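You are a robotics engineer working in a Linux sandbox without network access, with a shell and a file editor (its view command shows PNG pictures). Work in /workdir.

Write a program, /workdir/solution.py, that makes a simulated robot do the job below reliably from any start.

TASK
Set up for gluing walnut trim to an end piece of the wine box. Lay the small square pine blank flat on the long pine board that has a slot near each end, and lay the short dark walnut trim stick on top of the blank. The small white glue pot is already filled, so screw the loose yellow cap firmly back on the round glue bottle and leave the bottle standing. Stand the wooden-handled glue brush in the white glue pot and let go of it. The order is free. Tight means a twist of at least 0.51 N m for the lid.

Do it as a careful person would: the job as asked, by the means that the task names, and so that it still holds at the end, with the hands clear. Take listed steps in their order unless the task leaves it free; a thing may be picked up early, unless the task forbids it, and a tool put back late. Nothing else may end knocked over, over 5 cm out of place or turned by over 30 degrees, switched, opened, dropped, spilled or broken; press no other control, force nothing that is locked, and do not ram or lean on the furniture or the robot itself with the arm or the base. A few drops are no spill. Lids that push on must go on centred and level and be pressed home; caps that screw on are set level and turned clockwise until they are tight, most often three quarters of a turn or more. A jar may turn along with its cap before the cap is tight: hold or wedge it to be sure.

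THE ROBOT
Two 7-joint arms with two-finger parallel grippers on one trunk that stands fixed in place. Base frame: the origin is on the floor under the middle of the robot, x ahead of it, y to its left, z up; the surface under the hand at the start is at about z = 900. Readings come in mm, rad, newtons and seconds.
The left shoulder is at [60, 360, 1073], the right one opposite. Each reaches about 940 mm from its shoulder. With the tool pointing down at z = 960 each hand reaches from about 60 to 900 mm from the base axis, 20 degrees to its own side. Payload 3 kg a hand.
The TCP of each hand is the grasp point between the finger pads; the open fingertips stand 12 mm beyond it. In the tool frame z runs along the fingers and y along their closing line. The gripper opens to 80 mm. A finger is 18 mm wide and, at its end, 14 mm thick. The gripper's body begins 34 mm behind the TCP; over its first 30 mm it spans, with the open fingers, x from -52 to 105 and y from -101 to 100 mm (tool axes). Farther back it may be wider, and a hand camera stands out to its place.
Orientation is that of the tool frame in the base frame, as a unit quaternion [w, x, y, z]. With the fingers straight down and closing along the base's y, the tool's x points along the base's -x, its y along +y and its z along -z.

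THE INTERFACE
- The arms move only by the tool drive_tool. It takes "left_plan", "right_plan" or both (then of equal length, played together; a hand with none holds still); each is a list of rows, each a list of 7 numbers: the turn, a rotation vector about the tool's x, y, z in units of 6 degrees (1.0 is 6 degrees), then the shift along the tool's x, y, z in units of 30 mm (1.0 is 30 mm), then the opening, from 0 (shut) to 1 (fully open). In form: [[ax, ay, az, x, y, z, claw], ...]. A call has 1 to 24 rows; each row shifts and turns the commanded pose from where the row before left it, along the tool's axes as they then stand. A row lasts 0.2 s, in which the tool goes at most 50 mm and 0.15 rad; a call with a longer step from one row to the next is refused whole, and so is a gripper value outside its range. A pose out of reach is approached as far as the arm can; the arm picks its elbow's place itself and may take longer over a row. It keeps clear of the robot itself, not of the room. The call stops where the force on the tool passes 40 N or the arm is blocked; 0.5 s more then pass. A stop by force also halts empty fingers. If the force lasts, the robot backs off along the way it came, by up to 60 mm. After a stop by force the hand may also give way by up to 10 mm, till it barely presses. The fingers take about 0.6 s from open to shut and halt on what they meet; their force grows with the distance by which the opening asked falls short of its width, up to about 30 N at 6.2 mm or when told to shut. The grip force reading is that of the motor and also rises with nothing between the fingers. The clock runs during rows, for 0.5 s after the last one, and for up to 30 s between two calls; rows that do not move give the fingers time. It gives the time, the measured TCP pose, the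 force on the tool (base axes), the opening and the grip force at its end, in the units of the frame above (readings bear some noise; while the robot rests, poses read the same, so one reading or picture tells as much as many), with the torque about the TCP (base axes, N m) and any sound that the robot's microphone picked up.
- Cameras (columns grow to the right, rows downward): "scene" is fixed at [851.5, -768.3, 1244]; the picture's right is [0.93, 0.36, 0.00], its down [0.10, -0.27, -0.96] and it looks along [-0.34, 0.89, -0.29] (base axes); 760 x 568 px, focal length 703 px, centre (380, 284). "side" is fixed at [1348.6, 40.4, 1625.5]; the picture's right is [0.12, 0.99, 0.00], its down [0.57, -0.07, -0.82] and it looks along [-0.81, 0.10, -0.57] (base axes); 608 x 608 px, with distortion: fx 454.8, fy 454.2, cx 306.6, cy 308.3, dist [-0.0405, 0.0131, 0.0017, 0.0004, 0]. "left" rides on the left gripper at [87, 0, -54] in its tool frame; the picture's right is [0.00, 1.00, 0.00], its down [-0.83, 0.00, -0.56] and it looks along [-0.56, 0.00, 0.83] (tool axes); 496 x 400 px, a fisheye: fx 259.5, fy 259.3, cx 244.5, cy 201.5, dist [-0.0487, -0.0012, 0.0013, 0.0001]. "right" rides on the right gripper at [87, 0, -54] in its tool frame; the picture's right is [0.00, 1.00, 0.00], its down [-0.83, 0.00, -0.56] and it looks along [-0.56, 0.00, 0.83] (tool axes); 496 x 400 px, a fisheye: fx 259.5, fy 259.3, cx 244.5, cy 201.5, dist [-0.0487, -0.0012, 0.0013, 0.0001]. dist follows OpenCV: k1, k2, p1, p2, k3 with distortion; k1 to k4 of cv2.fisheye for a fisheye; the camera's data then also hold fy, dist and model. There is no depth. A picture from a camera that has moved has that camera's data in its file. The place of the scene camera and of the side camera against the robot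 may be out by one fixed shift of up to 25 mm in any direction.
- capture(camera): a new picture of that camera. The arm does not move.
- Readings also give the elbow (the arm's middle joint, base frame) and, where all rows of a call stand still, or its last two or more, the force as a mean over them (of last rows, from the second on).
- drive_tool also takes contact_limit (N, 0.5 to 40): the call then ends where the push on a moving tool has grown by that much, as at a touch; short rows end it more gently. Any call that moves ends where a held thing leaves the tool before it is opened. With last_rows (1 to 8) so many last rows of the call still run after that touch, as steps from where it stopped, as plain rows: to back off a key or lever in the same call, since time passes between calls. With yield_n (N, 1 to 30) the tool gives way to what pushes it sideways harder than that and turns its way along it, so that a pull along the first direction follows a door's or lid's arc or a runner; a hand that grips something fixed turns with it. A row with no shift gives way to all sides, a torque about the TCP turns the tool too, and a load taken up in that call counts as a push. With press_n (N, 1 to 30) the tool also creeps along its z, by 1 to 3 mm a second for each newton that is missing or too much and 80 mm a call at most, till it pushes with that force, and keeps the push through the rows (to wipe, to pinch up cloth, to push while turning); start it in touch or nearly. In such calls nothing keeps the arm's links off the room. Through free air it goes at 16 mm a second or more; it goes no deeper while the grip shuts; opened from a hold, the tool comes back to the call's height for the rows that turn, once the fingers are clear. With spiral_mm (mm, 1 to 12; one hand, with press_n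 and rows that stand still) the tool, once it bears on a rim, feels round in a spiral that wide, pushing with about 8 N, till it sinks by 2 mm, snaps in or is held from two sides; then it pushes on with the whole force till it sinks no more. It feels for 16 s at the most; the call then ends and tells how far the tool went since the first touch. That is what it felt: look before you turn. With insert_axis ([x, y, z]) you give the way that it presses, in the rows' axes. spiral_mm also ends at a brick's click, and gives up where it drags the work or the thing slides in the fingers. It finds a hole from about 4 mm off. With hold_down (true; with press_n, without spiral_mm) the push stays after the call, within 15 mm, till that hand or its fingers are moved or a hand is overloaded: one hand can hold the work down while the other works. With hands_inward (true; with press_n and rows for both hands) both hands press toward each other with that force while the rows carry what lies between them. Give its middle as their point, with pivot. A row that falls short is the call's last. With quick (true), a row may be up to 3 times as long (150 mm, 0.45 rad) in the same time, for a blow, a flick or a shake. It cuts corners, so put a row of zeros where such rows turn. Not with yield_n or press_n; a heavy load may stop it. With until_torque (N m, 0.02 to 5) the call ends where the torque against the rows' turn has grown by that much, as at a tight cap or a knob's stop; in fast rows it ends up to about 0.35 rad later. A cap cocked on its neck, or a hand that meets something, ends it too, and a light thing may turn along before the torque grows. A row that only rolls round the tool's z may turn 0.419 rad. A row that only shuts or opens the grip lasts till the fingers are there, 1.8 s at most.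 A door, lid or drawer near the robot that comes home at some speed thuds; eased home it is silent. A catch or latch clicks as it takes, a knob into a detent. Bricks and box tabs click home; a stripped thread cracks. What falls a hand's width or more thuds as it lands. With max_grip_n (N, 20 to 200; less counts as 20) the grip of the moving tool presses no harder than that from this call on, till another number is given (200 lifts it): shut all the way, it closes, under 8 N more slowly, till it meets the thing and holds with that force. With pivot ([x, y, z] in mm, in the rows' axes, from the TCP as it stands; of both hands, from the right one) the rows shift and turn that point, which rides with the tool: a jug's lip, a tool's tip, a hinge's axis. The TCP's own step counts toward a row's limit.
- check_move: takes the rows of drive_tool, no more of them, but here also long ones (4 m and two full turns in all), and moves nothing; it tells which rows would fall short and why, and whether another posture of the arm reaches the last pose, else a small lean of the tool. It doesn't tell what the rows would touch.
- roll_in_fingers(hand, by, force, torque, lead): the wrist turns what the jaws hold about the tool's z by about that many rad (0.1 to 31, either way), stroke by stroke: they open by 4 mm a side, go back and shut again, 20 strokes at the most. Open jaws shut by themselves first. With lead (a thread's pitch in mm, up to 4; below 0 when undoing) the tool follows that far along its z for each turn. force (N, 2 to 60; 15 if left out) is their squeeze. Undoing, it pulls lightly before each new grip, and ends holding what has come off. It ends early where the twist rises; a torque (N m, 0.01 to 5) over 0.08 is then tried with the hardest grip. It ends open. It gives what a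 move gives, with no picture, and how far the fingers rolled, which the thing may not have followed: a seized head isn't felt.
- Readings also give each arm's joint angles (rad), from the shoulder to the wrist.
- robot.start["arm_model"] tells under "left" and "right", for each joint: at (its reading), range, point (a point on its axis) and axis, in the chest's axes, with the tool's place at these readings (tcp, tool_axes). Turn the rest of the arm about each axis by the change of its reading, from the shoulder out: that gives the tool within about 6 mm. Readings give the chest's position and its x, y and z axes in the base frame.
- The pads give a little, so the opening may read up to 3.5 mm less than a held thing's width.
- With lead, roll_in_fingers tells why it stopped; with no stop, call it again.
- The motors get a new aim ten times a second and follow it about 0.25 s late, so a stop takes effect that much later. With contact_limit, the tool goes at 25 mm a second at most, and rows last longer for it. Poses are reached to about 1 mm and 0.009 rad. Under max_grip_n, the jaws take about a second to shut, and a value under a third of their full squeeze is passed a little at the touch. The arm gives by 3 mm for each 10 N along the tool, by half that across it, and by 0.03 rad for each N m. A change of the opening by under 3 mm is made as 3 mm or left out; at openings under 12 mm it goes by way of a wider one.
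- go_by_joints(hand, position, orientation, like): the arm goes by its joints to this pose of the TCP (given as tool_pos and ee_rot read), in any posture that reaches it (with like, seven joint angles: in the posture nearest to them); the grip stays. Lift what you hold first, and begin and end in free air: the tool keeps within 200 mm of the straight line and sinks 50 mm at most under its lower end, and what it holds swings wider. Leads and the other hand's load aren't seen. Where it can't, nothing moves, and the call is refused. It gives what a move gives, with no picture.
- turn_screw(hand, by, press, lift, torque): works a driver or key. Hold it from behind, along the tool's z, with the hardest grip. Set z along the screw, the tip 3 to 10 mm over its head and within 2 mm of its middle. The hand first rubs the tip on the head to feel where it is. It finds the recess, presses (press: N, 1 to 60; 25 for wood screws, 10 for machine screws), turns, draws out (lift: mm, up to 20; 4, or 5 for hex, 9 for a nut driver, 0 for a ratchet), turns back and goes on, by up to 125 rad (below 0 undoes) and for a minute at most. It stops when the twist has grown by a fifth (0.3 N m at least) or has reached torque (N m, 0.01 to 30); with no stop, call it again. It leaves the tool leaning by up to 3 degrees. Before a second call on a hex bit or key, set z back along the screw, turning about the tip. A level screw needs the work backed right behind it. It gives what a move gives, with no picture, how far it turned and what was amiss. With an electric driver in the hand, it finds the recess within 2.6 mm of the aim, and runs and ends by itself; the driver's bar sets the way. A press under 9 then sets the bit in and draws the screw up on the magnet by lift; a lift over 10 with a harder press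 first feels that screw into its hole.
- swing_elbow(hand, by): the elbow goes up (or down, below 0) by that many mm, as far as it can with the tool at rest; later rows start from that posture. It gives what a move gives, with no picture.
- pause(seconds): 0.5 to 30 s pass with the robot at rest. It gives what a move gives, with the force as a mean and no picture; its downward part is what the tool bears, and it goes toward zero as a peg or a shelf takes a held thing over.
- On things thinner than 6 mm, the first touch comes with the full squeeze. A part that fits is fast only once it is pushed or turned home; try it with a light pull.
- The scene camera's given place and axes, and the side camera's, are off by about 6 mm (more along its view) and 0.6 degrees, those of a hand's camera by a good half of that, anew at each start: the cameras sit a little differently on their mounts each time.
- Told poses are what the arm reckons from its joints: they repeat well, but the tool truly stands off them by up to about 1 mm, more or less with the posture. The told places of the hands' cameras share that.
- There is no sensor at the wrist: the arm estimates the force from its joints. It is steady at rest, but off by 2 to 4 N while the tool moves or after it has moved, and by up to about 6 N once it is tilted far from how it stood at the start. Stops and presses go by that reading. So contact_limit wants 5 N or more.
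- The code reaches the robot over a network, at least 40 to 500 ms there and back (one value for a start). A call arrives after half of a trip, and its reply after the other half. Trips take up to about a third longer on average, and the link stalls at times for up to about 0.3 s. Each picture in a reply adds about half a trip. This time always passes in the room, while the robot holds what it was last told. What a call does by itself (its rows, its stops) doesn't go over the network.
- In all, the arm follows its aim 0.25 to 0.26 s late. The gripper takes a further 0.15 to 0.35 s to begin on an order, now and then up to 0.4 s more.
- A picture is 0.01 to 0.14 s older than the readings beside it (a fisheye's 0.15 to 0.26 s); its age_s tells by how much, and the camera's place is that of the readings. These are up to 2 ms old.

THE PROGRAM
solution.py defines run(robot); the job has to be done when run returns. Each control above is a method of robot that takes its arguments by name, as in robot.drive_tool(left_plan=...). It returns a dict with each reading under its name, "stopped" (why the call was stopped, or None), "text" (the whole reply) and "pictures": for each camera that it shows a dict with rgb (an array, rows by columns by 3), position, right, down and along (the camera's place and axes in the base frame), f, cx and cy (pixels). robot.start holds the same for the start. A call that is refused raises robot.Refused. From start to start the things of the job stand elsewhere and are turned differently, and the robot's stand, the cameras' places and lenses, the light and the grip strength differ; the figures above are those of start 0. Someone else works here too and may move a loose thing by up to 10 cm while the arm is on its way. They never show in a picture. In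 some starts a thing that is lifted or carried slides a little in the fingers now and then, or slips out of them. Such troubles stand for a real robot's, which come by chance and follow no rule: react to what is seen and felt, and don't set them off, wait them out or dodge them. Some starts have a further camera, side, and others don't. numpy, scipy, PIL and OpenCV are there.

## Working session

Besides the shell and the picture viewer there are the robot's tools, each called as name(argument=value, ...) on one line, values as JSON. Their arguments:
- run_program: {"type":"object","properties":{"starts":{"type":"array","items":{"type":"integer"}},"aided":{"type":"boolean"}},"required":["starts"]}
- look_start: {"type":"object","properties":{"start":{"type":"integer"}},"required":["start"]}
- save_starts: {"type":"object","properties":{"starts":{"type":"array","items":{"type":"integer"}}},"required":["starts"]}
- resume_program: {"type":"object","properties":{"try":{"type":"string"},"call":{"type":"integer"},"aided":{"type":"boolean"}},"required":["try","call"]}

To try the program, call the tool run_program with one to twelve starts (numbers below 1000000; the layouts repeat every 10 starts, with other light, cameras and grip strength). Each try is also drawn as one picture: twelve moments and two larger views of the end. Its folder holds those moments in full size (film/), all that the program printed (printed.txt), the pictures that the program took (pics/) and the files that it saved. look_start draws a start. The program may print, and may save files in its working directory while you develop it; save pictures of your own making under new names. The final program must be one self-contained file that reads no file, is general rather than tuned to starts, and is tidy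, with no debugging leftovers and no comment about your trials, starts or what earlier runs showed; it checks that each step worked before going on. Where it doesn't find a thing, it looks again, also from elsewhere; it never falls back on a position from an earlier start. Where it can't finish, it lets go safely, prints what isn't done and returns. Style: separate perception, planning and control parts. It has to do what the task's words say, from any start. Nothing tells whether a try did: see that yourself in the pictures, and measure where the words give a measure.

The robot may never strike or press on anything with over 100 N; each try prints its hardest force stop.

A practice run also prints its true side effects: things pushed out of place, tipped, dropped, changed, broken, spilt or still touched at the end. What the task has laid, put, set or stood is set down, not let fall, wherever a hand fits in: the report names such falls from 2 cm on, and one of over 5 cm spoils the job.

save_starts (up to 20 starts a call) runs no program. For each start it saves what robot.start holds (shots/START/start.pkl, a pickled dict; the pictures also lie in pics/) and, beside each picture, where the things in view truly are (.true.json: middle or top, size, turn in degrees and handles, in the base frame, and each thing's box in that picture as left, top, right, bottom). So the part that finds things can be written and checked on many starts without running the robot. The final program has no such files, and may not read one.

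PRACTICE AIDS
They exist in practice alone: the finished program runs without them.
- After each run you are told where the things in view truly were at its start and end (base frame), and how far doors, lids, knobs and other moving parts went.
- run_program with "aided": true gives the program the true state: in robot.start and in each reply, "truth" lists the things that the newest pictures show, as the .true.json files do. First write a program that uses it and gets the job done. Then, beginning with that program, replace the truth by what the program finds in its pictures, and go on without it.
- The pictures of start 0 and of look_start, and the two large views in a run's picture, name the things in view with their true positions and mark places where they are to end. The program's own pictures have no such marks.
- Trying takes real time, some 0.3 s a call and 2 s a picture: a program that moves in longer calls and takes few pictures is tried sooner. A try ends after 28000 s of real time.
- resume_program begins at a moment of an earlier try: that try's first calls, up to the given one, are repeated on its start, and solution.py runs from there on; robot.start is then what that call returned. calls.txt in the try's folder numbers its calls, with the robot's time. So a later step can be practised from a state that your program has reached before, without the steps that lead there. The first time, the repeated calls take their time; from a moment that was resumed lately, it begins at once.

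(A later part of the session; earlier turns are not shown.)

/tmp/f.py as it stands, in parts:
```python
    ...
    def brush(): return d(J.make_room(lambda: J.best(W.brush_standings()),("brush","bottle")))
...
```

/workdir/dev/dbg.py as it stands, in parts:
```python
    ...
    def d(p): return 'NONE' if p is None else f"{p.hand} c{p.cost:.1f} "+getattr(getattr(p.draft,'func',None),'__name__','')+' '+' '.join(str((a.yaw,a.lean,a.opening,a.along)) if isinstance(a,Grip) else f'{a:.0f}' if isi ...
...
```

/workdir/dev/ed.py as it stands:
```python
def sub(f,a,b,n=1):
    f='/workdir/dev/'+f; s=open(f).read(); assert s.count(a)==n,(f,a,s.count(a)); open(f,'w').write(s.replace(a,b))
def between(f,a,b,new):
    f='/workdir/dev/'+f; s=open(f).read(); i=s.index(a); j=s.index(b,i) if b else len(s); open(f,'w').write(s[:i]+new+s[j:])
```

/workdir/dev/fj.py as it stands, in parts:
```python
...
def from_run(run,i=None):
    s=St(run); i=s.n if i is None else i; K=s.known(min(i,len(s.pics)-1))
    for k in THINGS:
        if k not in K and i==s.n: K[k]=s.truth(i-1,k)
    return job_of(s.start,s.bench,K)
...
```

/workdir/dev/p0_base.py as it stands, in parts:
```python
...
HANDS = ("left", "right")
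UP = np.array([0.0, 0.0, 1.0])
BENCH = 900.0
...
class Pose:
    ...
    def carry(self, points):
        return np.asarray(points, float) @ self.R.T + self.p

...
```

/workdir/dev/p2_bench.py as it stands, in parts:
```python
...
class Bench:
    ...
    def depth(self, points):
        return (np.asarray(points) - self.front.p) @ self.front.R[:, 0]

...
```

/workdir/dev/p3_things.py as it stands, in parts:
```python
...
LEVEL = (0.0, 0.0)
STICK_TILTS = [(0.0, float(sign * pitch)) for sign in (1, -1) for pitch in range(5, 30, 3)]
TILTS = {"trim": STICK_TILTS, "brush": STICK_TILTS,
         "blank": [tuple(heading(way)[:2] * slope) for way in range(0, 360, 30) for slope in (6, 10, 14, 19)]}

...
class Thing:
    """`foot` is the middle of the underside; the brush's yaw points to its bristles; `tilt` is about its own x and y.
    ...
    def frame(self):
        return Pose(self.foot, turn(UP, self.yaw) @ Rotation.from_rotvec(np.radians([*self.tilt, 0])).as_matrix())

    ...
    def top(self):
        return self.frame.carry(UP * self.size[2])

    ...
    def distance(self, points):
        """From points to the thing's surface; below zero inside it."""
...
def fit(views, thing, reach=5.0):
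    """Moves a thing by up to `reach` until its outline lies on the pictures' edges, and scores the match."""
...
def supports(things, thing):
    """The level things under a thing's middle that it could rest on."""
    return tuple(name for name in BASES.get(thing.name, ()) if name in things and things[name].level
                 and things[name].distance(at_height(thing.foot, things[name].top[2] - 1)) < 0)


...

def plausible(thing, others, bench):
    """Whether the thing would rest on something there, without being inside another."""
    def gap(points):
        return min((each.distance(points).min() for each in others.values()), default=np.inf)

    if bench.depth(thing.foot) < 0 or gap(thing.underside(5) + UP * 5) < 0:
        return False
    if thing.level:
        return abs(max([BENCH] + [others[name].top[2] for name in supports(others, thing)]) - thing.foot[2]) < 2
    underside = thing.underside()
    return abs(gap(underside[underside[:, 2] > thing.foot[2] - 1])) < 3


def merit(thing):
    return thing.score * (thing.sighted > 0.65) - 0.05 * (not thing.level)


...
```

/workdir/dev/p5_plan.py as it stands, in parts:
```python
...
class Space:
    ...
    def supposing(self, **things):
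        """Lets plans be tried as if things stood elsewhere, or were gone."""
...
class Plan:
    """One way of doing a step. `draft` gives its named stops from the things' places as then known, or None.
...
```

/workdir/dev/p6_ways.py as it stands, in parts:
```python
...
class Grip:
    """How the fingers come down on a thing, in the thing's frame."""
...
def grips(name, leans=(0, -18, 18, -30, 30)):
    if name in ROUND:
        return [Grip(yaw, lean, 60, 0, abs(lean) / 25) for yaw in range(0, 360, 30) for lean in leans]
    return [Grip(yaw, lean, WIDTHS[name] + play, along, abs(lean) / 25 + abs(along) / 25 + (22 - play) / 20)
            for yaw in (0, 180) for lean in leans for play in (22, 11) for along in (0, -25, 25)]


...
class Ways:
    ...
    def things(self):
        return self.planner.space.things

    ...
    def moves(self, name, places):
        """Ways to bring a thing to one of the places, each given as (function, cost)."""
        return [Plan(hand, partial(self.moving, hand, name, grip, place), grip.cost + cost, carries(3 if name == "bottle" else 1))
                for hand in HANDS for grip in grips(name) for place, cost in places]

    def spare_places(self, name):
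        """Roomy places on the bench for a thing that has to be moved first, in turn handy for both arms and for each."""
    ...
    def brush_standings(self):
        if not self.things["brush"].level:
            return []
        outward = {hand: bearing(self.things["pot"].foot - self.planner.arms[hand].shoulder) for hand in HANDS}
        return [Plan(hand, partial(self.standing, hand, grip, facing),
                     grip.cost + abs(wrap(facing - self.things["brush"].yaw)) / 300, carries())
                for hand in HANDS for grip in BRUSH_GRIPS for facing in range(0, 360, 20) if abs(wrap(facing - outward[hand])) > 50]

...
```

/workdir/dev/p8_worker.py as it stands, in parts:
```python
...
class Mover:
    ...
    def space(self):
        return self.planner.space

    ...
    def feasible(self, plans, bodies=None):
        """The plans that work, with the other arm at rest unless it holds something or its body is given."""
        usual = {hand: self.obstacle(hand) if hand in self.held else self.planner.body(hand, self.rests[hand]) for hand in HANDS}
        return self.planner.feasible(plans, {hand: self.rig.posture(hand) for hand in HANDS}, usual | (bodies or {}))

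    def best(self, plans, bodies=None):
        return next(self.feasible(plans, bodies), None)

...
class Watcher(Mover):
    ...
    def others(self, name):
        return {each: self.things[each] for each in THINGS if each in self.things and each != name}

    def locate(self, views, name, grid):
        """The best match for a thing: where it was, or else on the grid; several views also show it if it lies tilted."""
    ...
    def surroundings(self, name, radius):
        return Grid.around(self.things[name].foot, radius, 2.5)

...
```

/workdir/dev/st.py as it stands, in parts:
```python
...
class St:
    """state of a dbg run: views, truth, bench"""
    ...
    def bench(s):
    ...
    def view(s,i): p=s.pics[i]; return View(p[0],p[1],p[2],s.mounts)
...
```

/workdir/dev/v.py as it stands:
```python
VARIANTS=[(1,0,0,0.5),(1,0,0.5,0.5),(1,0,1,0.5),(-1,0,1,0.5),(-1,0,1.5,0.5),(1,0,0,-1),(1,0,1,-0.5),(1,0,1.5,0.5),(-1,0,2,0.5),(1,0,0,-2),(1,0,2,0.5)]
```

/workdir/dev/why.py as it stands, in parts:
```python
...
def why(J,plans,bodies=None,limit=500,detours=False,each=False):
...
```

```bash
cd /workdir/dev; cat dbg.py fj.py why.py st.py build.py ed.py; cat /tmp/f.py /tmp/v.py /tmp/o.py
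```

```text
import pickle as _pk, time as _tm, traceback as _tb
_NAMES=dict(blank='square pine blank',board='slotted pine board',trim='short walnut trim',bottle='round glue bottle',cap='lid',brush='glue brush',pot='glue pot')
_run=run
GUARD=3000
def run(robot):
    np.set_printoptions(precision=1,suppress=True,linewidth=170)
    log=open('log.txt','w'); truth={}; inh={}; pics=[]; S={}; t0=_tm.time()
    def L(*a): print(f"{S['job'].rig.readings['t']:6.1f}" if 'job' in S else '',*a,file=log,flush=True)
    def wrapm(cls,name,before=None,after=None):
        f=getattr(cls,name)
        def g(self,*a,**k):
            if before: before(self,*a,**k)
            try: r=f(self,*a,**k)
            except Trouble as e:
                if not getattr(e,'told',0): e.told=1; L('!! TROUBLE in',name,e,'pic',len(pics)-1,'call',S['n'])
                raise
            if after: after(self,r,*a,**k)
            return r
        setattr(cls,name,g)
    def called(rig,r,c,**a):
        S['n']=S.get('n',0)+1
        for x in r.get('truth') or []:
            for k,v in _NAMES.items():
                if x['name']==v and 'centre' in x:
                    o=truth.get(k); j=S.get('job'); h=next((h for h,n in j.held.items() if n==k),None) if j else None
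                    if h and k!='bottle' or h and 'holder' not in j.things:
                        P=rig.pose(h); rel=P.local(np.array(x['centre'],float)); 
                        ax=np.degrees(np.arccos(np.clip(P.R[2]@inh[k][1],-1,1)))-x['tilt'] if k in inh else 0
                        if k not in inh: inh[k]=[rel,P.R[2].copy(),0]
                        elif np.linalg.norm(rel-inh[k][0])>2.2 or abs(ax-inh[k][2])>1.5: L('   INHAND',k,'moved',rel-inh[k][0],'tilt off %.1f'%ax,x['centre'],x['yaw'],x['tilt']); inh[k][0]=rel; inh[k][2]=ax
                    else:
                        was=inh.pop(k,None)
                        if o and (was or np.linalg.norm(np.subtract(o['centre'],x['centre']))>2.5 or abs(o['tilt']-x['tilt'])>1): L('   truth',k,x['centre'],x['yaw'],x['tilt'])
                    truth[k]=x
        if c=='capture':
            j=S['job']; pics.append((a['camera'],r['pictures'][a['camera']],rig.width(a['camera']),dict(truth),rig.readings['t'],{k:(t.name,t.foot,t.yaw,t.tilt) for k,t in j.things.items() if k in THINGS}))
        if r.get('stopped'): L('   stopped:',r['stopped'][:150])
        if 'hear' in r['text'] or 'sound' in r['text'].lower(): L('   text:',r['text'][-200:].replace('\n',' '))
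    def guard(*a,**k):
        if _tm.time()-t0>GUARD: raise RuntimeError('time guard')
    wrapm(Rig,'call',before=guard,after=called); wrapm(Planner,'follow',before=guard)
    wrapm(Rig,'swing',after=lambda g,r,h,p,q:r or L('  swing refused',h,g.posture(h).round(2).tolist(),q.round(2).tolist(),g.pose(h).p,p.p,g.pose(other(h)).p))
    def st(rig,h): return f"p={rig.pose(h).p} w={rig.width(h)} F={rig.readings[h+'_ft_force']}"
    def err(j,k):
        t=j.things[k]; s=f"{k} {t.foot} {t.yaw:.0f} s{t.score:.2f}"+('' if t.level else f' tilt {np.array(t.tilt)}')
        if k in truth: s+=f" err {(t.foot-truth[k]['centre'])[:2]} {wrap(t.yaw-truth[k]['yaw'],180) if k not in ROUND else 0:.0f}"
        return s
    def d(p): return 'NONE' if p is None else f"{p.hand} c{p.cost:.1f} "+getattr(getattr(p.draft,'func',None),'__name__','')+' '+' '.join(str((a.yaw,a.lean,a.opening,a.along)) if isinstance(a,Grip) else f'{a:.0f}' if isinstance(a,(int,float)) else '' for a in p.draft.args[1:])
    wrapm(Job,'__init__',after=lambda j,r,*a:S.update(job=j))
    def surveyed(j,r):
        S['survey']=len(pics); L('survey',len(pics),'views, real',round(_tm.time()-t0),'call',S['n'],j.space.bench.front.p,[m.p for m in j.rig.mounts.values()])
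        for k in j.things: L('  ',err(j,k))
    wrapm(Job,'survey',after=surveyed)
    for n in ('cap_bottle','check','return_bottle','lay_blank','lay_trim','stand_brush','let_go','transfer','drag','inspect','sweep','check_brush','seat_cap','screw'):
        if hasattr(Job,n): wrapm(Job,n,before=lambda j,*a,n=n,**k:L('==',n,[x for x in a if isinstance(x,str)],'call',S['n'],'pic',len(pics),'real',round(_tm.time()-t0)))
    wrapm(Job,'inspect',after=lambda j,r,*a,**k:[L('  ',err(j,n),'MISSING' if n in j.missing else '') for n in a])
    wrapm(Job,'begin',after=lambda j,r,*a,**k:(r is None or len(r.stops)>2) and L('  begin',d(r)))
    wrapm(Job,'onward',after=lambda j,r,p,a:r is None and L('  onward fails',a,d(p),j.rig.posture(p.hand).round(2),p.postures[a].round(2)))
    wrapm(Job,'travel',after=lambda j,r,h,g:r or L('  no route',h))
    def watched(j,r,h,exactly=None,*a,**k):
        if exactly: L('  watch pic',len(pics)-1,err(j,exactly))
        for n,(_,foot,*_) in pics[-1][5].items():
            if np.linalg.norm(j.things[n].foot-foot)>6: L('  NOTED pic',len(pics)-1,err(j,n))
    wrapm(Job,'watch',after=watched)
    wrapm(Job,'go',after=lambda j,r,p,*n,**k:len(p.stops)>3 and L('  at',n[-1],st(j.rig,p.hand)))
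    wrapm(Job,'grip',after=lambda j,r,h,n,w:L('  grip',n,j.rig.width(h),j.rig.readings[h+'_grasp_force']))
    wrapm(Rig,'press',after=lambda g,r,h,*a,**k:L('  press',k,st(g,h)))
    wrapm(Rig,'slide',after=lambda g,r,h,*a:L('  slid',r,st(g,h)))
    wrapm(Rig,'lower',after=lambda g,r,h,p:L('  lowered %.1f'%(g.pose(h).p[2]-p.p[2]),st(g,h)))
    wrapm(Job,'remeasure',after=lambda j,r,h,n:L('  remeasure pic',len(pics)-1,r,err(j,n)))
    wrapm(Rig,'touch_down',after=lambda g,r,h,p,*a:L('  touch',r and round(r,1),'gap',np.array(g.pose(h).gap(p)).round(2).tolist()))
    wrapm(Rig,'ease_open',before=lambda g,h:L('  ease',st(g,h),truth.get('brush')),after=lambda g,r,h:L('  eased',truth.get('brush')))
    wrapm(Rig,'twist',after=lambda g,r,h,*a:L('  twist %.2f'%r,'yaw %.0f'%bearing(g.pose(h).R[:,0]),st(g,h)))
    try: _run(robot)
    except Exception: L(_tb.format_exc()); print(_tb.format_exc()[-700:])
    j=S['job']; b=j.space.bench
    L('end real',round(_tm.time()-t0),'twist',j.twist)
    _pk.dump(dict(start={k:v for k,v in robot.start.items() if k!='pictures'},pics=pics,n=S.get('survey'),mounts={h:(m.p,m.R) for h,m in j.rig.mounts.items()},
        bench=b and (b.front.p,b.front.R,b.grid.origin,b.grid.cell,b.grid.shape,b.bare,b.heights,b.plain)),open('state.pkl','wb'))
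"""offline Job on a saved layout (no robot)"""
from data import *
from st import St, crop, edge_scores
class Fake:
    Refused=RuntimeError
    def __init__(s,start): s.start=start
def job_of(start,bench,things):
    J=Job(Fake(start)); J.planner.space=Space(bench,things); J.missing=set()
    for h in HANDS: J.rig.readings[h+'_joint angles']=J.rests[h]
    def transfer(name,plans,onto=None):
        p=next(plans); fr=p["set"]@p["grip"].inverse()@J.things[name].frame
        J.things[name]=replace(J.things[name],foot=fr.p,yaw=bearing(fr.R[:,0])); print('   moved',name,fr.p,d(p),flush=True)
    J.transfer=transfer
    return J
def layout(i):
    st,pics,n=pickle.load(open(RUNS[i],'rb')); T=truths(pics[-1][3]); f=f'/tmp/bench{i}.pkl'
    b=pickle.load(open(f,'rb')) if os.path.exists(f) else bench_of(i,load(i)[1])
    return job_of(st,b,T)
def from_run(run,i=None):
    s=St(run); i=s.n if i is None else i; K=s.known(min(i,len(s.pics)-1))
    for k in THINGS:
        if k not in K and i==s.n: K[k]=s.truth(i-1,k)
    return job_of(s.start,s.bench,K)
def d(p): return 'NONE' if p is None else f"{p.hand} c{p.cost:.1f} "+' '.join(str((a.yaw,a.lean,a.opening,a.along)) if isinstance(a,Grip) else f'{a:.0f}' if isinstance(a,(int,float)) else '' for a in p.draft.args[1:])
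from fj import *
from collections import Counter
def blame(P,pts,rad,touch=()):
    g={'clutter':(P.space.to_clutter(pts)-rad).min(),'bench':(P.space.to_bench(pts)-rad).min()}
    g|={n:(t.distance(pts)-rad).min() for n,t in P.space.things.items() if n not in touch}
    return g
def why(J,plans,bodies=None,limit=500,detours=False,each=False):
    P=J.planner; C=Counter(); rng=np.random.default_rng(0); plans=list(plans)
    bodies={h:P.body(h,J.rests[h]) for h in HANDS}|(bodies or {})
    if detours: plans+=[Plan(p.hand,partial(p.draft,*a)) for p in plans for a,_ in p.detours]
    if len(plans)>limit: plans=[plans[k] for k in rng.choice(len(plans),limit,replace=False)]
    for plan in plans:
        stops=plan.draft(); arm=P.arms[plan.hand]
        if not stops: C['nodraft']+=1; continue
        far=[n for n,s in stops.items() if np.linalg.norm(s.pose.backed(207).p-arm.shoulder)>=810]
        if far: C[plan.hand[0]+' far '+far[0]]+=1; continue
        legs=[];prev=None;bad=None
        for n,s in stops.items():
            leg=prev.line_to(s.pose,30,12) if prev else [s.pose]; prev=s.pose; legs+=[(n,x) for x in leg]
            hb=hand_balls(s.opening); g=blame(P,placed(hb,*stacked(leg)),hb[:,3],s.touching)
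            if len(s.load): g|={'L'+k:v for k,v in blame(P,placed(s.load,*stacked(leg)),0,s.touching).items() if k!='bench'}
            k=min(g,key=g.get)
            if g[k]<0: bad=f'{plan.hand[0]} {n} hits {k}'; break
        if not bad:
          q=arm.postures(legs[0][1]); oth=bodies[other(plan.hand)]
          if not len(q): bad=plan.hand[0]+' no IK first'
          else:
           for j,(n,x) in enumerate(legs):
            now,e=arm.solve(np.tile(x.p,(len(q),1)),np.tile(x.R,(len(q),1,1)),q,3)
            ok=(e<3)&(arm.slack(now)>0.15)
            if not ok.any():
                b=e.argmin(); sl=np.minimum(now[b]-arm.low,arm.high-now[b]); bad=f'{plan.hand[0]} {n} IK '+(f'q{sl.argmin()+1}' if sl.min()<0.15 else 'reach'); break
            now=now[ok]; r=P.arm_room(plan.hand,now,oth)
            if r.max()<0:
                c=arm.link_centres(*arm.frames(now[r.argmax()][None]))[0]; m=arm.links>=3; g=blame(P,c[m],arm.balls[m,3]); k=min(g,key=g.get)
                bad=f'{plan.hand[0]} {n} arm {k if g[k]<12 else "self"}'; break
            q=now[r>0]
        C[bad or plan.hand[0]+' OK']+=1
        if each: print('     ',d(plan),bad)
    print('   ',dict(C.most_common(14)),'OK',C['l OK'],C['r OK'])
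from lib import *
import pickle
class St:
    """state of a dbg run: views, truth, bench"""
    def __init__(s,run):
        S=s.S=pickle.load(open(f'/workdir/runs/{run}/state.pkl','rb'))
        s.mounts={h:Pose(*m) for h,m in S['mounts'].items()}; s.n=S['n']; s.pics=S['pics']; s.start=S['start']
        b=S['bench']; s._b=b; s.run=run; s._bench=None
    @property
    def bench(s):
        if s._bench is None:
            b=s._b; g=Grid(b[2],b[3],b[4]); f=f'/workdir/runs/{s.run}/plain.npy'
            if len(b)>7: plain=b[7]
            elif os.path.exists(f): plain=np.load(f)
            else:
                plain=ndimage.morphological_gradient(np.nan_to_num(blend([s.view(i) for i in range(s.n) if s.pics[i][1]['position'][2]>1290][:40],g.points(BENCH),LIGHT),nan=-9),3)<0.22; np.save(f,plain)
            s._bench=Bench(Pose(b[0],b[1]),g,b[5],b[6],plain)
        return s._bench
    def view(s,i): p=s.pics[i]; return View(p[0],p[1],p[2],s.mounts)
    def known(s,i): return {k:Thing(*v) for k,v in s.pics[i][5].items()}
    def truth(s,i,k,name=None):
        t=s.pics[i][3][k]; c=np.array(t['centre'],float); name=name or k
        return Thing(name,c-UP*SIZES[k][2]/2,t['yaw'])
    def planner(s,i):
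        chest=Pose(np.array(s.start["chest position"],float),np.array(s.start["chest axes"],float).T)
        P=Planner({h:Arm(s.start['arm_model'][h],chest) for h in HANDS}); P.space=Space(s.bench,s.known(i)); return P
def crop(v,p,r=70,k=4,cue=None):
    u=v.project(np.array([p]))[0]; im=v.rgb if cue is None else np.dstack([np.clip(v.cues[cue]/CUE_SCALE*255,0,255)]*3)
    return cv2.resize(cv2.getRectSubPix(np.ascontiguousarray(im,np.float32),(2*r,2*r),tuple(map(float,u))),None,fx=k,fy=k,interpolation=cv2.INTER_CUBIC)
def edge_scores(views,t):
    return np.array([np.nanmean(np.clip(p[:,0]-p[:,1],-.5,1)) if np.isfinite(p).any() else np.nan for p in profiles(views,t,np.array([-2.2,2.2]))]).round(2).tolist()
import sys,glob,os
os.chdir(os.path.dirname(os.path.abspath(__file__)))
def source(extra=()):
    return '\n\n'.join(open(f).read().strip('\n')+'\n' for f in sorted(glob.glob('p[0-9]*.py'))+list(extra))
if __name__=='__main__':
    open('../solution.py','w').write(source(sys.argv[1:]))
def sub(f,a,b,n=1):
    f='/workdir/dev/'+f; s=open(f).read(); assert s.count(a)==n,(f,a,s.count(a)); open(f,'w').write(s.replace(a,b))
def between(f,a,b,new):
    f='/workdir/dev/'+f; s=open(f).read(); i=s.index(a); j=s.index(b,i) if b else len(s); open(f,'w').write(s[:i]+new+s[j:])
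import sys; sys.path.insert(0,'/workdir/dev')
from fj import *
def test(J):
    W=J.ways
    def T(what,f):
        t=time.time()
        try: r=f()
        except Trouble as e: r='TROUBLE '+str(e)
        print(' ',what,r,'%.0fs'%(time.time()-t),flush=True)
    def cap():
        home=J.things['bottle']
        J.make_room(J.bottle_handy,("bottle",)); J.make_room(lambda: J.holdings(W.cappings),("cap",))
        h=J.holdings(W.cappings)[0]; links,hand=np.split(J.planner.body(h.hand,h.postures['grip']),[-6])
        with J.space.supposing(holder=Balls(hand)): c=J.best(W.cappings(other(h.hand)),{h.hand:links})
        J.things.pop('cap'); J.things['bottle']=replace(home,name='capped bottle')
        return d(h)+' | '+d(c)
    def blank():
        s=''
        if not J.best(W.blank_layings()):
            p=J.make_room(J.edge_place,("trim","cap","brush","bottle")); s=f'{p.foot} '+d(J.best(W.blank_drags(p)))+' | '; J.things['blank']=p
        s+=d(J.best(W.blank_layings())); J.things['blank']=Thing('blank',J.things['board'].top,J.things['board'].yaw); return s
    def trim():
        p=J.make_room(lambda: J.best(W.trim_layings()),("trim","bottle")); J.things['trim']=Thing('trim',J.things['blank'].top,J.things['board'].yaw); return d(p)
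    def brush(): return d(J.make_room(lambda: J.best(W.brush_standings()),("brush","bottle")))
    for f in ([cap,blank,trim,brush] if J.bottle_handy() else [blank,trim,cap,brush]): T(f.__name__,f)
if __name__=='__main__':
  for a in sys.argv[1:]:
    print('==',a); test(layout(int(a)) if len(a)==1 else from_run(a))
import sys; sys.path.insert(0,'/workdir/dev')
from st import *
ims=[]; C={}
for a in sys.argv[2:]:
    r,i=a.split(':'); r=r if '_' in r else f'023_start{r}'; s=C.setdefault(r,None) or St(r); C[r]=s; i=int(i); v=s.view(i); im=v.rgb.astype(np.float32)
    im[v.clear==0]*=.75
    for k,t in s.known(i).items():
        if t.name in OUTLINES:
            for e in OUTLINES[t.name]:
                for u in v.project(t.frame.carry(e.points)):
                    if abs(u).max()<1000: cv2.circle(im,tuple(int(x) for x in u),1,(255,0,0),-1)
    cv2.putText(im,a,(5,390),0,.5,(0,255,0)); ims.append(im)
save('/tmp/a.png',ims,int(sys.argv[1]))
import sys; sys.path.insert(0,'/workdir/dev'); sys.path.insert(0,'/tmp')
from fj import *
from m2 import draw
ims=[]
for r in sys.argv[1:]:
    r=r if '_' in r else f'023_start{r}'
    s=St(r); J=from_run(r); g=s.bench.grid
    views=[s.view(i) for i in range(min(s.n,34))]
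    G=Grid(g.origin,2.5,(g.shape[0]*2,g.shape[1]*2)); pts=G.points(900)
    tot=np.zeros(pts.shape); W=np.zeros(pts.shape[:2])
    for v in views:
        rgb,seen=v.sample(pts); rays=v.pose.p-pts; w=seen*(rays[...,2]*200/(rays**2).sum(-1))**12; tot+=rgb*w[...,None]; W+=w
    a=(tot/(W[...,None]+1e-30)); b=draw(J.planner)[::-1,::-1].copy()
    for v in views: cv2.circle(b,tuple(int(x) for x in G.index(v.pose.p)[::-1]),3,(255,0,255),-1)
    c=np.mean([t.foot for t in J.things.values()],0); i,j=G.index(c).astype(int); sl=np.s_[max(i-190,0):i+190,max(j-280,0):j+230]
    ims+=[a[sl][::-1,::-1],b[sl][::-1,::-1]]
save('/tmp/a.png',ims,4 if len(ims)>4 else 2,1 if len(ims)>4 else 1.4)
```

```bash
cd /workdir/runs; grep -H INHAND 02[3-7]*/log.txt | cut -c1-170 | head -60; ls | tail -14; cat /workdir/dev/lib.py
```

```text
023_start30/log.txt: 882.5    INHAND brush moved [-1.8 -1.1  1.7] tilt off 0.1 [651.0, 523.0, 1042.0] 160.0 80
023_start30/log.txt: 896.0    INHAND brush moved [ 1.5  1.3 -1.7] tilt off 0.1 [499.0, 424.0, 967.0] 88.0 0
023_start30/log.txt: 971.8    INHAND brush moved [15.  33.2 74.9] tilt off 11.1 [544.0, 417.0, 905.0] 104.0 0
023_start30/log.txt:1478.1    INHAND blank moved [-0.5 -1.8  1.2] tilt off 3.1 [784.0, -37.0, 953.0] -33.0 39
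023_start32/log.txt: 354.4    INHAND bottle moved [-1.9 -1.8  4.8] tilt off -0.5 [586.0, 235.0, 1026.0] -135.0 1
023_start32/log.txt: 373.3    INHAND bottle moved [-0.3  0.4  5.5] tilt off 0.2 [123.0, 583.0, 1021.0] -135.0 0
023_start33/log.txt: 605.5    INHAND blank moved [-0.1 -1.6  0.7] tilt off 1.9 [791.0, 80.0, 954.0] -85.0 40
023_start35/log.txt: 717.5    INHAND blank moved [ 0.5 -2.1  0.6] tilt off 2.3 [743.0, -133.0, 953.0] -160.0 39
023_start36/log.txt: 910.5    INHAND blank moved [-0.4  1.8 -0.4] tilt off 1.6 [743.0, 35.0, 957.0] 90.0 40
023_start38/log.txt: 586.9    INHAND blank moved [ 0.9 -1.3 -2. ] tilt off -0.8 [760.0, -162.0, 1149.0] 11.0 46
023_start38/log.txt: 594.8    INHAND blank moved [ 1.  -0.6 -0.4] tilt off 2.0 [760.0, -160.0, 957.0] 11.0 40
023_start38/log.txt: 733.7    INHAND brush moved [ 2.  -0.   1.3] tilt off -0.1 [534.0, 178.0, 1040.0] 61.0 90
023_start39/log.txt:1228.3    INHAND blank moved [-0.1 -2.   1.5] tilt off 1.6 [734.0, -170.0, 957.0] -90.0 40
024_start40/log.txt: 631.9    INHAND blank moved [1.  1.7 0.4] tilt off 1.8 [783.0, -36.0, 954.0] -34.0 40
024_start40/log.txt: 778.5    INHAND brush moved [ 1.6  1.5 -0.3] tilt off 0.2 [748.0, 517.0, 986.0] -68.0 90
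024_start40/log.txt: 793.7    INHAND brush moved [ 1.4 -1.  -4.2] tilt off -2.9 [744.0, 520.0, 984.0] -41.0 93
024_start40/log.txt: 795.5    INHAND brush moved [  3.2  -0.3 -12.4] tilt off -12.9 [734.0, 528.0, 983.0] -40.0 103
024_start42/log.txt: 381.7    INHAND bottle moved [-0.7  0.3  6.4] tilt off 0.3 [339.0, 402.0, 1026.0] -135.0 0
024_start42/log.txt: 393.9    INHAND bottle moved [-0.4  0.7 -3.5] tilt off 0.4 [555.0, 220.0, 984.0] -135.0 0
024_start42/log.txt: 408.4    INHAND bottle moved [ 1.7 -1.5 -0.6] tilt off 0.3 [126.0, 583.0, 984.0] -135.0 0
024_start42/log.txt: 498.4    INHAND bottle moved [-2.5  0.1 -1.5] tilt off 0.5 [555.0, 221.0, 984.0] -135.0 0
024_start42/log.txt: 838.0    INHAND bottle moved [1.9 1.9 0.4] tilt off 0.2 [123.0, 582.0, 984.0] -133.0 0
024_start43/log.txt: 604.0    INHAND blank moved [-1.6  0.4  1.9] tilt off 0.9 [791.0, 78.0, 1146.0] -85.0 44
024_start43/log.txt: 613.1    INHAND blank moved [ 0.3 -2.4  0.3] tilt off 2.7 [790.0, 81.0, 953.0] -85.0 39
024_start43/log.txt: 748.9    INHAND brush moved [-1.5  1.6  1.3] tilt off -0.2 [835.0, 333.0, 1040.0] 71.0 90
024_start44/log.txt: 930.8    INHAND blank moved [ 0.1  0.7 -0. ] tilt off 1.8 [659.0, -40.0, 957.0] -88.0 40
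024_start44/log.txt:1147.4    INHAND brush moved [-3.   0.6  2.3] tilt off -0.6 [741.0, 142.0, 1038.0] 76.0 91
024_start44/log.txt:1156.9    INHAND brush moved [ 1.6 -0.4  2.3] tilt off -3.6 [492.0, 331.0, 1021.0] -107.0 4
024_start44/log.txt:1159.6    INHAND brush moved [-2.2 -0.3 -3.5] tilt off 0.4 [492.0, 329.0, 906.0] -107.0 0
024_start46/log.txt: 629.6    INHAND blank moved [0.4 1.1 0.5] tilt off 1.5 [745.0, 34.0, 957.0] 90.0 40
024_start46/log.txt: 730.3    INHAND trim moved [-0.1 -0.4  2.3] tilt off 0.4 [739.0, -67.0, 952.0] 0.0 0
024_start46/log.txt: 733.8    INHAND trim moved [ 0.2 -0.5 17. ] tilt off 0.3 [740.0, -66.0, 923.0] 0.0 0
024_start47/log.txt: 697.9    INHAND blank moved [-0.5  1.6  0.8] tilt off 1.6 [784.0, -7.0, 954.0] 22.0 40
024_start48/log.txt: 888.3    INHAND blank moved [-0.9  0.3  7. ] tilt off 0.2 [579.0, -226.0, 969.0] 87.0 45
024_start48/log.txt:1034.6    INHAND blank moved [-13.5  -2.6  74.2] tilt off -131.8 [624.0, -208.0, 921.0] 76.0 177
024_start48/log.txt:1036.2    INHAND blank moved [0.6 3.2 5. ] tilt off -127.8 [625.0, -209.0, 915.0] 75.0 173
024_start48/log.txt:1076.9    INHAND brush moved [-0.6 -0.3  2.2] tilt off -1.8 [517.0, 207.0, 955.0] -54.0 17
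024_start49/log.txt: 603.9    INHAND brush moved [1.  2.  0.2] tilt off 0.2 [827.0, 26.0, 1041.0] -36.0 90
027_start50/log.txt: 838.2    INHAND blank moved [ 0.7  2.1 -0.1] tilt off 2.3 [784.0, -35.0, 954.0] -33.0 40
027_start51/log.txt: 694.2    INHAND blank moved [-0.4  2.   0.8] tilt off 2.9 [483.0, -313.0, 953.0] 0.0 39
027_start51/log.txt: 946.6    INHAND brush moved [  9.7  -0.8 -11.7] tilt off -10.1 [763.0, 15.0, 984.0] 20.0 101
027_start53/log.txt: 597.2    INHAND blank moved [-0.5 -1.3  1. ] tilt off 1.6 [791.0, 81.0, 954.0] -85.0 40
027_start54/log.txt: 703.8    INHAND blank moved [-0.3 -2.6  1. ] tilt off 1.9 [659.0, -41.0, 957.0] -88.0 40
027_start54/log.txt: 836.8    INHAND brush moved [0.2 0.4 2.4] tilt off -1.5 [614.0, 256.0, 1079.0] -100.0 47
027_start54/log.txt: 844.5    INHAND brush moved [ 1.8 -0.4  1.3] tilt off -2.4 [753.0, 214.0, 1020.0] 77.0 93
027_start55/log.txt: 680.6    INHAND blank moved [-0.1 -1.3 -0.1] tilt off 2.3 [742.0, -134.0, 954.0] -160.0 40
027_start56/log.txt: 342.0    INHAND cap moved [-0.3 -0.5 -1.1] tilt off -1.9 [599.0, 124.0, 962.0] -77.0 2
027_start56/log.txt: 350.3    INHAND cap moved [ 0.8 -0.1  0.4] tilt off 0.1 [547.0, -54.0, 910.0] -77.0 0
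027_start56/log.txt: 636.6    INHAND blank moved [ 0.6  1.1 -0.9] tilt off 3.2 [744.0, 34.0, 957.0] 90.0 39
027_start56/log.txt: 793.8    INHAND brush moved [-5.  -0.5  1.2] tilt off -0.2 [761.0, 368.0, 1032.0] -45.0 90
027_start57/log.txt: 687.9    INHAND blank moved [-1.   1.3  1.1] tilt off 2.7 [784.0, -7.0, 953.0] 22.0 39
027_start57/log.txt: 956.3    INHAND brush moved [-2.1  0.5  1.8] tilt off -0.1 [734.0, 270.0, 984.0] -64.0 91
027_start58/log.txt: 574.0    INHAND blank moved [0.8 0.1 4.1] tilt off -0.1 [558.0, -189.0, 969.0] 94.0 45
027_start58/log.txt: 582.4    INHAND blank moved [-0.1  1.4  0.3] tilt off 1.4 [767.0, -156.0, 957.0] 100.0 40
027_start58/log.txt: 698.6    INHAND brush moved [0.  1.  4.4] tilt off -3.9 [581.0, 203.0, 995.0] -120.0 49
027_start58/log.txt: 735.3    INHAND brush moved [ -3.1   0.1 -18.7] tilt off -17.5 [562.0, 225.0, 982.0] 60.0 108
027_start59/log.txt: 603.7    INHAND blank moved [1.5 0.2 1. ] tilt off 2.0 [736.0, -170.0, 957.0] -91.0 40
027_start59/log.txt: 770.2    INHAND brush moved [-2.4  0.4  1.4] tilt off 0.2 [841.0, -44.0, 984.0] -103.0 90
027_start62/log.txt: 488.7    INHAND blank moved [-0.  -1.   0.5] tilt off 2.3 [499.0, 626.0, 954.0] 155.0 40
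024_start49
024_start52
025_start44
026_start44
027_start50
027_start51
027_start53
027_start54
027_start55
027_start56
027_start57
027_start58
027_start59
027_start62
import os,glob,pickle,time,sys
_d=os.path.dirname(os.path.abspath(__file__))
for _f in sorted(glob.glob(_d+'/p[0-9]*.py')): exec(compile(open(_f).read(),_f,'exec'))
np.set_printoptions(precision=1,suppress=True,linewidth=170)
def save(name,ims,n=3,k=1):
    ims=[np.clip(i,0,255).astype(np.uint8) for i in ims]; ims=[np.dstack([i]*3) if i.ndim==2 else i[:,:,::-1] for i in ims]
    H=max(i.shape[0] for i in ims); W=max(i.shape[1] for i in ims)
    ims=[cv2.copyMakeBorder(np.ascontiguousarray(i),0,H-i.shape[0]+3,0,W-i.shape[1]+3,0) for i in ims]
    while len(ims)%n: ims.append(ims[0]*0)
    im=np.vstack([np.hstack(ims[i:i+n]) for i in range(0,len(ims),n)])
    cv2.imwrite(name,cv2.resize(im,None,fx=k,fy=k,interpolation=cv2.INTER_AREA if k<1 else cv2.INTER_LINEAR))
```

```bash
cd /workdir/runs; grep -n -A48 "== stand_brush" 027_start58/log.txt | cut -c1-210 | head -70
```

```text
84: 668.2 == stand_brush [] call 387 pic 57 real 843
85- 680.8   begin left c1.2 standing (0, 0, 36.0, -50) 240
86- 684.1   at hover p=[444.3 101.5 989.1] w=79.8 F=[0.5, -0.3, 0.9]
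87- 685.1   watch pic 58 brush [491.6 113.4 900. ] 13 s1.00 err [-2.4  0.4] -0
88- 688.5   at above p=[443.1 103.3 942.5] w=35.7 F=[-0.7, -0.1, 0.7]
89- 691.5   at grip p=[443.  102.6 913.7] w=35.7 F=[0.2, 0.4, 1.6]
90- 692.8   grip brush 12.9 37.5
91- 698.6    INHAND brush moved [0.  1.  4.4] tilt off -3.9 [581.0, 203.0, 995.0] -120.0 49
92- 698.6   at turned p=[ 595.2  228.6 1040.9] w=12.9 F=[-0.4, -1.7, 0.4]
93- 702.6   at near p=[ 529.5  169.9 1088.6] w=12.9 F=[-2.1, -3.9, -0.8]
94- 705.2   at over p=[ 564.6  230.3 1088.2] w=12.9 F=[0.1, -3.0, -1.4]
95- 729.1   touch 3.1 gap [3.11, 0.11]
96- 732.3   ease p=[ 564.9  231.  1038.5] w=12.9 F=[0.7, -5.3, 0.4] {'name': 'glue brush', 'centre': [571.0, 242.0, 986.0], 'size': [160.0, 19.0, 11.0], 'yaw': 63.0, 'tilt': 94, 'foot_top_z': [905.0, 1066.0]}
97- 735.3    INHAND brush moved [ -3.1   0.1 -18.7] tilt off -17.5 [562.0, 225.0, 982.0] 60.0 108
98- 737.1   eased {'name': 'glue brush', 'centre': [562.0, 225.0, 982.0], 'size': [160.0, 19.0, 11.0], 'yaw': 60.0, 'tilt': 108, 'foot_top_z': [904.0, 1060.0]}
99- 739.5    truth brush [562.0, 225.0, 982.0] 60.0 108
100- 741.7    truth brush [547.0, 202.0, 954.0] 57.0 146
101- 741.7   at away p=[ 534.5  179.  1033.7] w=44.1 F=[0.1, -2.8, -0.3]
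102- 746.3 == check_brush [] call 445 pic 61 real 915
103- 763.4 == inspect ['pot', 'brush'] call 458 pic 64 real 926
104- 819.5 == sweep [] call 486 pic 70 real 1007
105- 984.4    pot [568.8 238.1 900. ] 0 s0.88 err [-1.2  0.1] 0 
106- 984.4    brush [568.8 238.  900. ] 0 s0.00 err [21.8 36. ] -57 MISSING
107- 984.4 == check [] call 603 pic 98 real 1229
108- 984.4 == inspect ['bottle'] call 603 pic 98 real 1229
109-1039.6    bottle [601.6 -62.4 900. ] 0 s1.00 err [-0.4  0.6] 0 
110-1039.6 == inspect ['board', 'trim', 'blank'] call 619 pic 101 real 1257
111-1060.8    board [ 759.9 -156.9  900. ] 100 s0.88 err [-0.1  0.1] 0 
112-1060.8    trim [ 761.8 -155.8  936. ] 9 s1.00 err [-1.2  0.2] -0 
113-1060.8    blank [ 763.3 -156.1  918. ] 99 s0.98 err [-0.7 -0.1] -0 
114-1060.8 == inspect ['pot', 'brush'] call 632 pic 104 real 1271
115-1125.2 == sweep [] call 664 pic 110 real 1340
116-1210.9   no route left
117-1310.1    pot [568.7 238.1 900. ] 0 s0.90 err [-1.3  0.1] 0 
118-1310.1    brush [568.8 238.  900. ] 0 s0.00 err [21.8 36. ] -57 MISSING
119-1310.1 end real 1558 twist 0.8275
```

```bash
cd /workdir/runs; for r in 024_start4? 024_start52 027_start*; do echo "$r $(grep 'begin.*standing' $r/log.txt | head -1 | cut -c15-70) | $(grep ' ease p' $r/log.txt | head -1| sed 's/.*F=//; s/{.*centre.:/ /; s/.size.*11.0\],//; s/.foot_top_z.://' | cut -c1-100) | $(grep ' eased ' $r/log.txt | head -1 | sed 's/.*tilt.://; s/,.*//')"; done
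```

```text
024_start40  left c1.0 standing (180, 10, 36.0, -50) 140 | [-0.7, -2.3, -2.3]   [748.0, 517.0, 985.0],  'yaw': -94.0, 'tilt': 90,  [905.0, 1066.0]} |  103
024_start41  |  | 
024_start42  |  | 
024_start43  left c2.9 standing (0, -10, 36.0, -50) 100 50 0 | [-1.2, -0.1, 0.5]   [834.0, 333.0, 986.0],  'yaw': -97.0, 'tilt': 90,  [906.0, 1066.0]} |  90
024_start44  left c5.3 standing (0, -20, 36.0, -66) 260 110 0 | [-2.0, -2.0, -1.8]   [749.0, 194.0, 985.0],  'yaw': 39.0, 'tilt': 90,  [905.0, 1065.0]} |  90
024_start45  left c1.1 standing (0, 0, 36.0, -50) 100 | [2.3, 2.5, -1.2]   [759.0, 164.0, 985.0],  'yaw': 11.0, 'tilt': 90,  [905.0, 1066.0]} |  90
024_start46  left c1.6 standing (0, 0, 36.0, -50) 140 50 0 | [0.8, 4.8, -2.2]   [761.0, 368.0, 985.0],  'yaw': -53.0, 'tilt': 90,  [905.0, 1065.0]} |  90
024_start47  left c4.3 standing (180, 0, 25.0, -25) 120 | [-2.9, 5.0, -2.2]   [733.0, 273.0, 985.0],  'yaw': -65.0, 'tilt': 91,  [905.0, 1065.0]} |  90
024_start48  left c1.2 standing (0, 0, 36.0, -50) 240 | [-0.1, -1.1, -3.3]   [569.0, 239.0, 985.0],  'yaw': 67.0, 'tilt': 92,  [905.0, 1066.0]} |  93
024_start49  left c1.1 standing (0, 0, 36.0, -50) 100 | [0.6, 2.2, 3.2]   [836.0, -26.0, 985.0],  'yaw': -115.0, 'tilt': 90,  [905.0, 1065.0]} |  90
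024_start52  |  | 
027_start50  left c1.0 standing (180, 10, 36.0, -50) 140 | [-0.2, -0.5, 0.1]   [747.0, 515.0, 986.0],  'yaw': -77.0, 'tilt': 90,  [905.0, 1066.0]} |  90
027_start51  left c4.5 standing (180, 30, 36.0, -50) 200 | [-1.0, -2.5, 0.0]   [777.0, 21.0, 985.0],  'yaw': 4.0, 'tilt': 91,  [905.0, 1066.0]} |  101
027_start53  left c2.4 standing (0, -10, 36.0, -50) 120 50 0 | [5.7, 0.4, 3.6]   [835.0, 331.0, 986.0],  'yaw': -16.0, 'tilt': 90,  [905.0, 1066.0]} |  90
027_start54  left c5.4 standing (180, 20, 36.0, -66) 260 110 0 | [-1.6, -2.4, 3.0]   [753.0, 214.0, 986.0],  'yaw': 75.0, 'tilt': 93,  [905.0, 1066.0]} |  94
027_start55  left c1.0 standing (0, 0, 36.0, -50) 100 | [1.1, 1.3, -2.7]   [758.0, 163.0, 985.0],  'yaw': -96.0, 'tilt': 90,  [905.0, 1065.0]} |  90
027_start56  left c1.7 standing (0, 0, 36.0, -50) 140 50 0 | [-0.7, 5.4, 0.3]   [760.0, 369.0, 985.0],  'yaw': 74.0, 'tilt': 90,  [905.0, 1065.0]} |  90
027_start57  left c4.3 standing (180, 0, 36.0, -25) 120 | [-0.9, 0.9, 2.5]   [734.0, 271.0, 985.0],  'yaw': -61.0, 'tilt': 91,  [905.0, 1066.0]} |  91
027_start58  left c1.2 standing (0, 0, 36.0, -50) 240 | [0.7, -5.3, 0.4]   [571.0, 242.0, 986.0],  'yaw': 63.0, 'tilt': 94,  [905.0, 1066.0]} |  108
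027_start59  left c1.1 standing (0, 0, 36.0, -50) 100 | [-0.1, -3.3, 1.0]   [841.0, -43.0, 986.0],  'yaw': -96.0, 'tilt': 90,  [906.0, 1067.0]} |  90
027_start62  left c4.0 standing (0, 0, 36.0, -66) 300 50 0 | [-3.1, 2.2, -1.6]   [361.0, 895.0, 986.0],  'yaw': 105.0, 'tilt': 90,  [906.0, 1066.0]} |  90
```

```bash
cd /workdir/dev; cat > /tmp/t51.py <<'E'
import sys; sys.path.insert(0,'/workdir/dev')
from why import *
J=from_run('027_start51',88)
b=J.things['brush']; print(b, J.things['pot'])
t=time.time()
pl=list(J.ways.spare_places('brush')); print([p.foot for p in pl], time.time()-t)
plans=[Plan(h,partial(J.ways.picking,h,'brush',g)) for h in HANDS for g in grips('brush')]
why(J,plans)
plans=[Plan(h,partial(J.ways.picking,h,'brush',Grip(y,l,25,a))) for h in HANDS for y in (0,180) for l in (-45,-30,-15,0,15,30,45) for a in (-66,-50,-25,0)]
why(J,plans)
print([d(p) for p in J.feasible(plans)])
for p in pl[:6]:
    with J.space.supposing(brush=p): print(p.foot,d(J.best(J.ways.brush_standings())))
    why(J,J.ways.moves('brush',[(partial(replace,p),0)]),detours=True,limit=200)
print(time.time()-t)
E
OMP_NUM_THREADS=1 python3 /tmp/t51.py
```

```text
Thing(name='brush', foot=array([715.6,  -2.3, 927.6]), yaw=np.float64(19.488790961316532), tilt=(0.0, -20.0), matches=()) Thing(name='pot', foot=array([777.5,  21.4, 900. ]), yaw=np.float64(0.0), tilt=(0.0, 0.0), matches=())
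[array([595., -40., 900.]), array([435., 360., 900.]), array([ 575., -660.,  900.]), array([375., 260., 900.]), array([315., 160., 900.]), array([ 455., -640.,  900.]), array([315., 360., 900.]), array([ 515., -760.,  900.]), array([ 315., -400.,  900.]), array([ 355., -700.,  900.]), array([ 415., -820.,  900.])] 0.0029048919677734375
    {'l above hits clutter': 44, 'r above hits clutter': 44, 'l hover hits clutter': 12, 'r hover hits clutter': 12, 'l far hover': 4, 'r far hover': 4} OK 0 0
    {'l above hits clutter': 34, 'r above hits clutter': 34, 'l hover hits clutter': 9, 'r hover hits clutter': 7, 'l hover hits bench': 4, 'l far hover': 4, 'r hover hits bench': 4, 'r far entry': 4, 'l above hits bench': 2, 'l grip hits clutter': 2, 'r above hits bench': 2, 'r far hover': 2, 'r grip hits clutter': 2, 'l grip hits bench': 1} OK 0 0
[]
[595. -40. 900.] left c6.3 (0, -10, 36.0, -66) 220 190 0
    {'r above hits clutter': 74, 'l above hits clutter': 58, 'r hover hits clutter': 19, 'l far via': 16, 'l hover hits clutter': 15, 'r far hover': 6, 'l far hover': 6, 'r far via': 5, 'r far lift': 1} OK 0 0
[435. 360. 900.] NONE
    {'l above hits clutter': 72, 'r far via': 31, 'r above hits clutter': 30, 'r far over': 21, 'l hover hits clutter': 17, 'r hover hits clutter': 16, 'r far hover': 6, 'l far hover': 6, 'r far lift': 1} OK 0 0
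[ 575. -660.  900.] right c6.5 (180, 20, 36.0, -66) 200 14 130
    {'r above hits clutter': 76, 'l far via': 70, 'r hover hits clutter': 19, 'l far over': 19, 'r far hover': 6, 'l far hover': 6, 'r far via': 3, 'r far lift': 1} OK 0 0
[375. 260. 900.] NONE
    {'l above hits clutter': 72, 'r above hits clutter': 68, 'r hover hits clutter': 19, 'l hover hits clutter': 17, 'r far via': 11, 'r far hover': 6, 'l far hover': 6, 'r far lift': 1} OK 0 0
[315. 160. 900.] right c5.7 (180, 20, 36.0, -66) 200 190 0
    {'l above hits clutter': 72, 'r above hits clutter': 71, 'r hover hits clutter': 19, 'l hover hits clutter': 17, 'r far via': 8, 'r far hover': 6, 'l far hover': 6, 'r far lift': 1} OK 0 0
[ 455. -640.  900.] right c6.5 (0, -20, 36.0, -66) 260 190 0
    {'r above hits clutter': 79, 'l far via': 64, 'l far over': 25, 'r hover hits clutter': 19, 'r far hover': 6, 'l far hover': 6, 'r far lift': 1} OK 0 0
37.141610622406006
```

```bash
cd /workdir; rm -rf dev_bak_c; cp -r dev dev_bak_c; cd dev; cat > /tmp/e.py <<'E'
import sys; sys.path.insert(0,'/workdir/dev')
from ed import *
# 1/3: brush may be inside the pot
between('p3_things.py','def plausible(','def merit(','''def plausible(thing, others, bench):
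    """Whether the thing would rest on something there, without being inside another; the pot is hollow for the brush."""
    def gap(points, names):
        return min((others[name].distance(points).min() for name in names), default=np.inf)

    solid = [name for name in others if {name, thing.name} != {"brush", "pot"}]
    if bench.depth(thing.foot) < 0 or gap(thing.underside(5) + UP * 5, solid) < 0:
        return False
    if thing.level:
        return abs(max([BENCH] + [others[name].top[2] for name in supports(others, thing)]) - thing.foot[2]) < 2
    underside = thing.underside()
    return abs(gap(underside[underside[:, 2] > thing.foot[2] - 1], others)) < 3


''')
sub('p3_things.py','''STICK_TILTS = [(0.0, float(sign * pitch)) for sign in (1, -1) for pitch in range(5, 30, 3)]
TILTS = {"trim": STICK_TILTS, "brush": STICK_TILTS,
''','''STICK_TILTS = [(0.0, float(sign * pitch)) for sign in (1, -1) for pitch in range(5, 30, 3)]
TILTS = {"trim": STICK_TILTS, "brush": STICK_TILTS + [(0.0, pitch) for pitch in (32.0, 35.0, 38.0)],
''')
E
python3 /tmp/e.py; cat > /tmp/t58.py <<'E'
import sys; sys.path.insert(0,'/workdir/dev')
from why import *
s=St('027_start58'); J=from_run('027_start58',64)
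print(s.pics[66][3]['brush'])
for idx in ([64,65,66],range(64,70),[104,105,106]):
    views=[s.view(i) for i in idx]
    t=time.time(); b=J.locate(views,'brush',J.surroundings('brush',200)); print(b.foot,b.yaw,b.tilt,np.round(b.matches,2).tolist(),b.score,b.frame.carry([0,0,5.5]),time.time()-t)
    for p in (31,34,37):
        T=Thing('brush',np.zeros(3),57,(0,float(p))); T=replace(T,foot=np.array([547,202,954])-T.frame.carry([0,0,5.5])); f=fit(views,T)
        print('   ',p,f.foot,np.round(f.matches,2).tolist(),round(f.score,2),T.underside()[:,2].min(),plausible(f,J.others('brush'),J.space.bench))
E
OMP_NUM_THREADS=1 python3 /tmp/t58.py; python3 /tmp/v.py 3 027_start58:64 027_start58:65 027_start58:66
```

```text
{'name': 'glue brush', 'centre': [547.0, 202.0, 954.0], 'size': [160.0, 19.0, 11.0], 'yaw': 57.0, 'tilt': 146, 'foot_top_z': [905.0, 1003.0]}
[532.  217.3 900. ] 40.215086348502126 (0.0, 0.0) [0.16, 0.64, 0.6, 0.18, 0.18, 0.62] 0.27711384346512363 [532.  217.3 905.5] 11.302531480789185
    31 [543.7 199.1 950.1] [1.0, 1.0, 1.0, 1.0, 1.0, 1.0] 1.0 908.0825338533341 False
    34 [543.8 199.5 949.9] [1.0, 1.0, 1.0, 0.73, 1.0, 1.0] 0.84 904.7048610732875 False
    37 [543.8 199.6 949.9] [0.98, 1.0, 1.0, 0.34, 0.99, 1.0] 0.61 901.462302842576 False
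[533.4 213.1 907. ] 47.78192654156853 (0.0, 5.0) [0.37, 0.23, 0.26, 0.36, 0.22, 0.32] 0.2545866816392221 [533.8 213.5 912.5] 11.343449592590332
    31 [543.7 199.3 950.1] [1.0, 1.0, 1.0, 1.0, 0.98, 1.0] 0.99 908.0825338533341 False
    34 [543.7 199.4 950.1] [1.0, 1.0, 1.0, 0.52, 1.0, 1.0] 0.72 904.7048610732875 False
    37 [543.9 199.7 949.8] [1.0, 1.0, 1.0, 0.23, 0.97, 1.0] 0.55 901.462302842576 False
[530.4 215.4 900. ] 40.302518325522854 (0.0, 0.0) [0.12, 0.65, 0.17, 0.49, 0.49, 0.32] 0.24548512884549245 [530.4 215.4 905.5] 11.364350080490112
    31 [543.6 199.1 950.1] [1.0, 1.0, 1.0, 1.0, 0.99, 1.0] 0.99 908.0825338533341 False
    34 [543.7 199.4 950.1] [1.0, 1.0, 1.0, 0.73, 1.0, 1.0] 0.84 904.7048610732875 False
    37 [543.9 199.6 949.9] [0.93, 1.0, 1.0, 0.49, 1.0, 1.0] 0.69 901.462302842576 False
```

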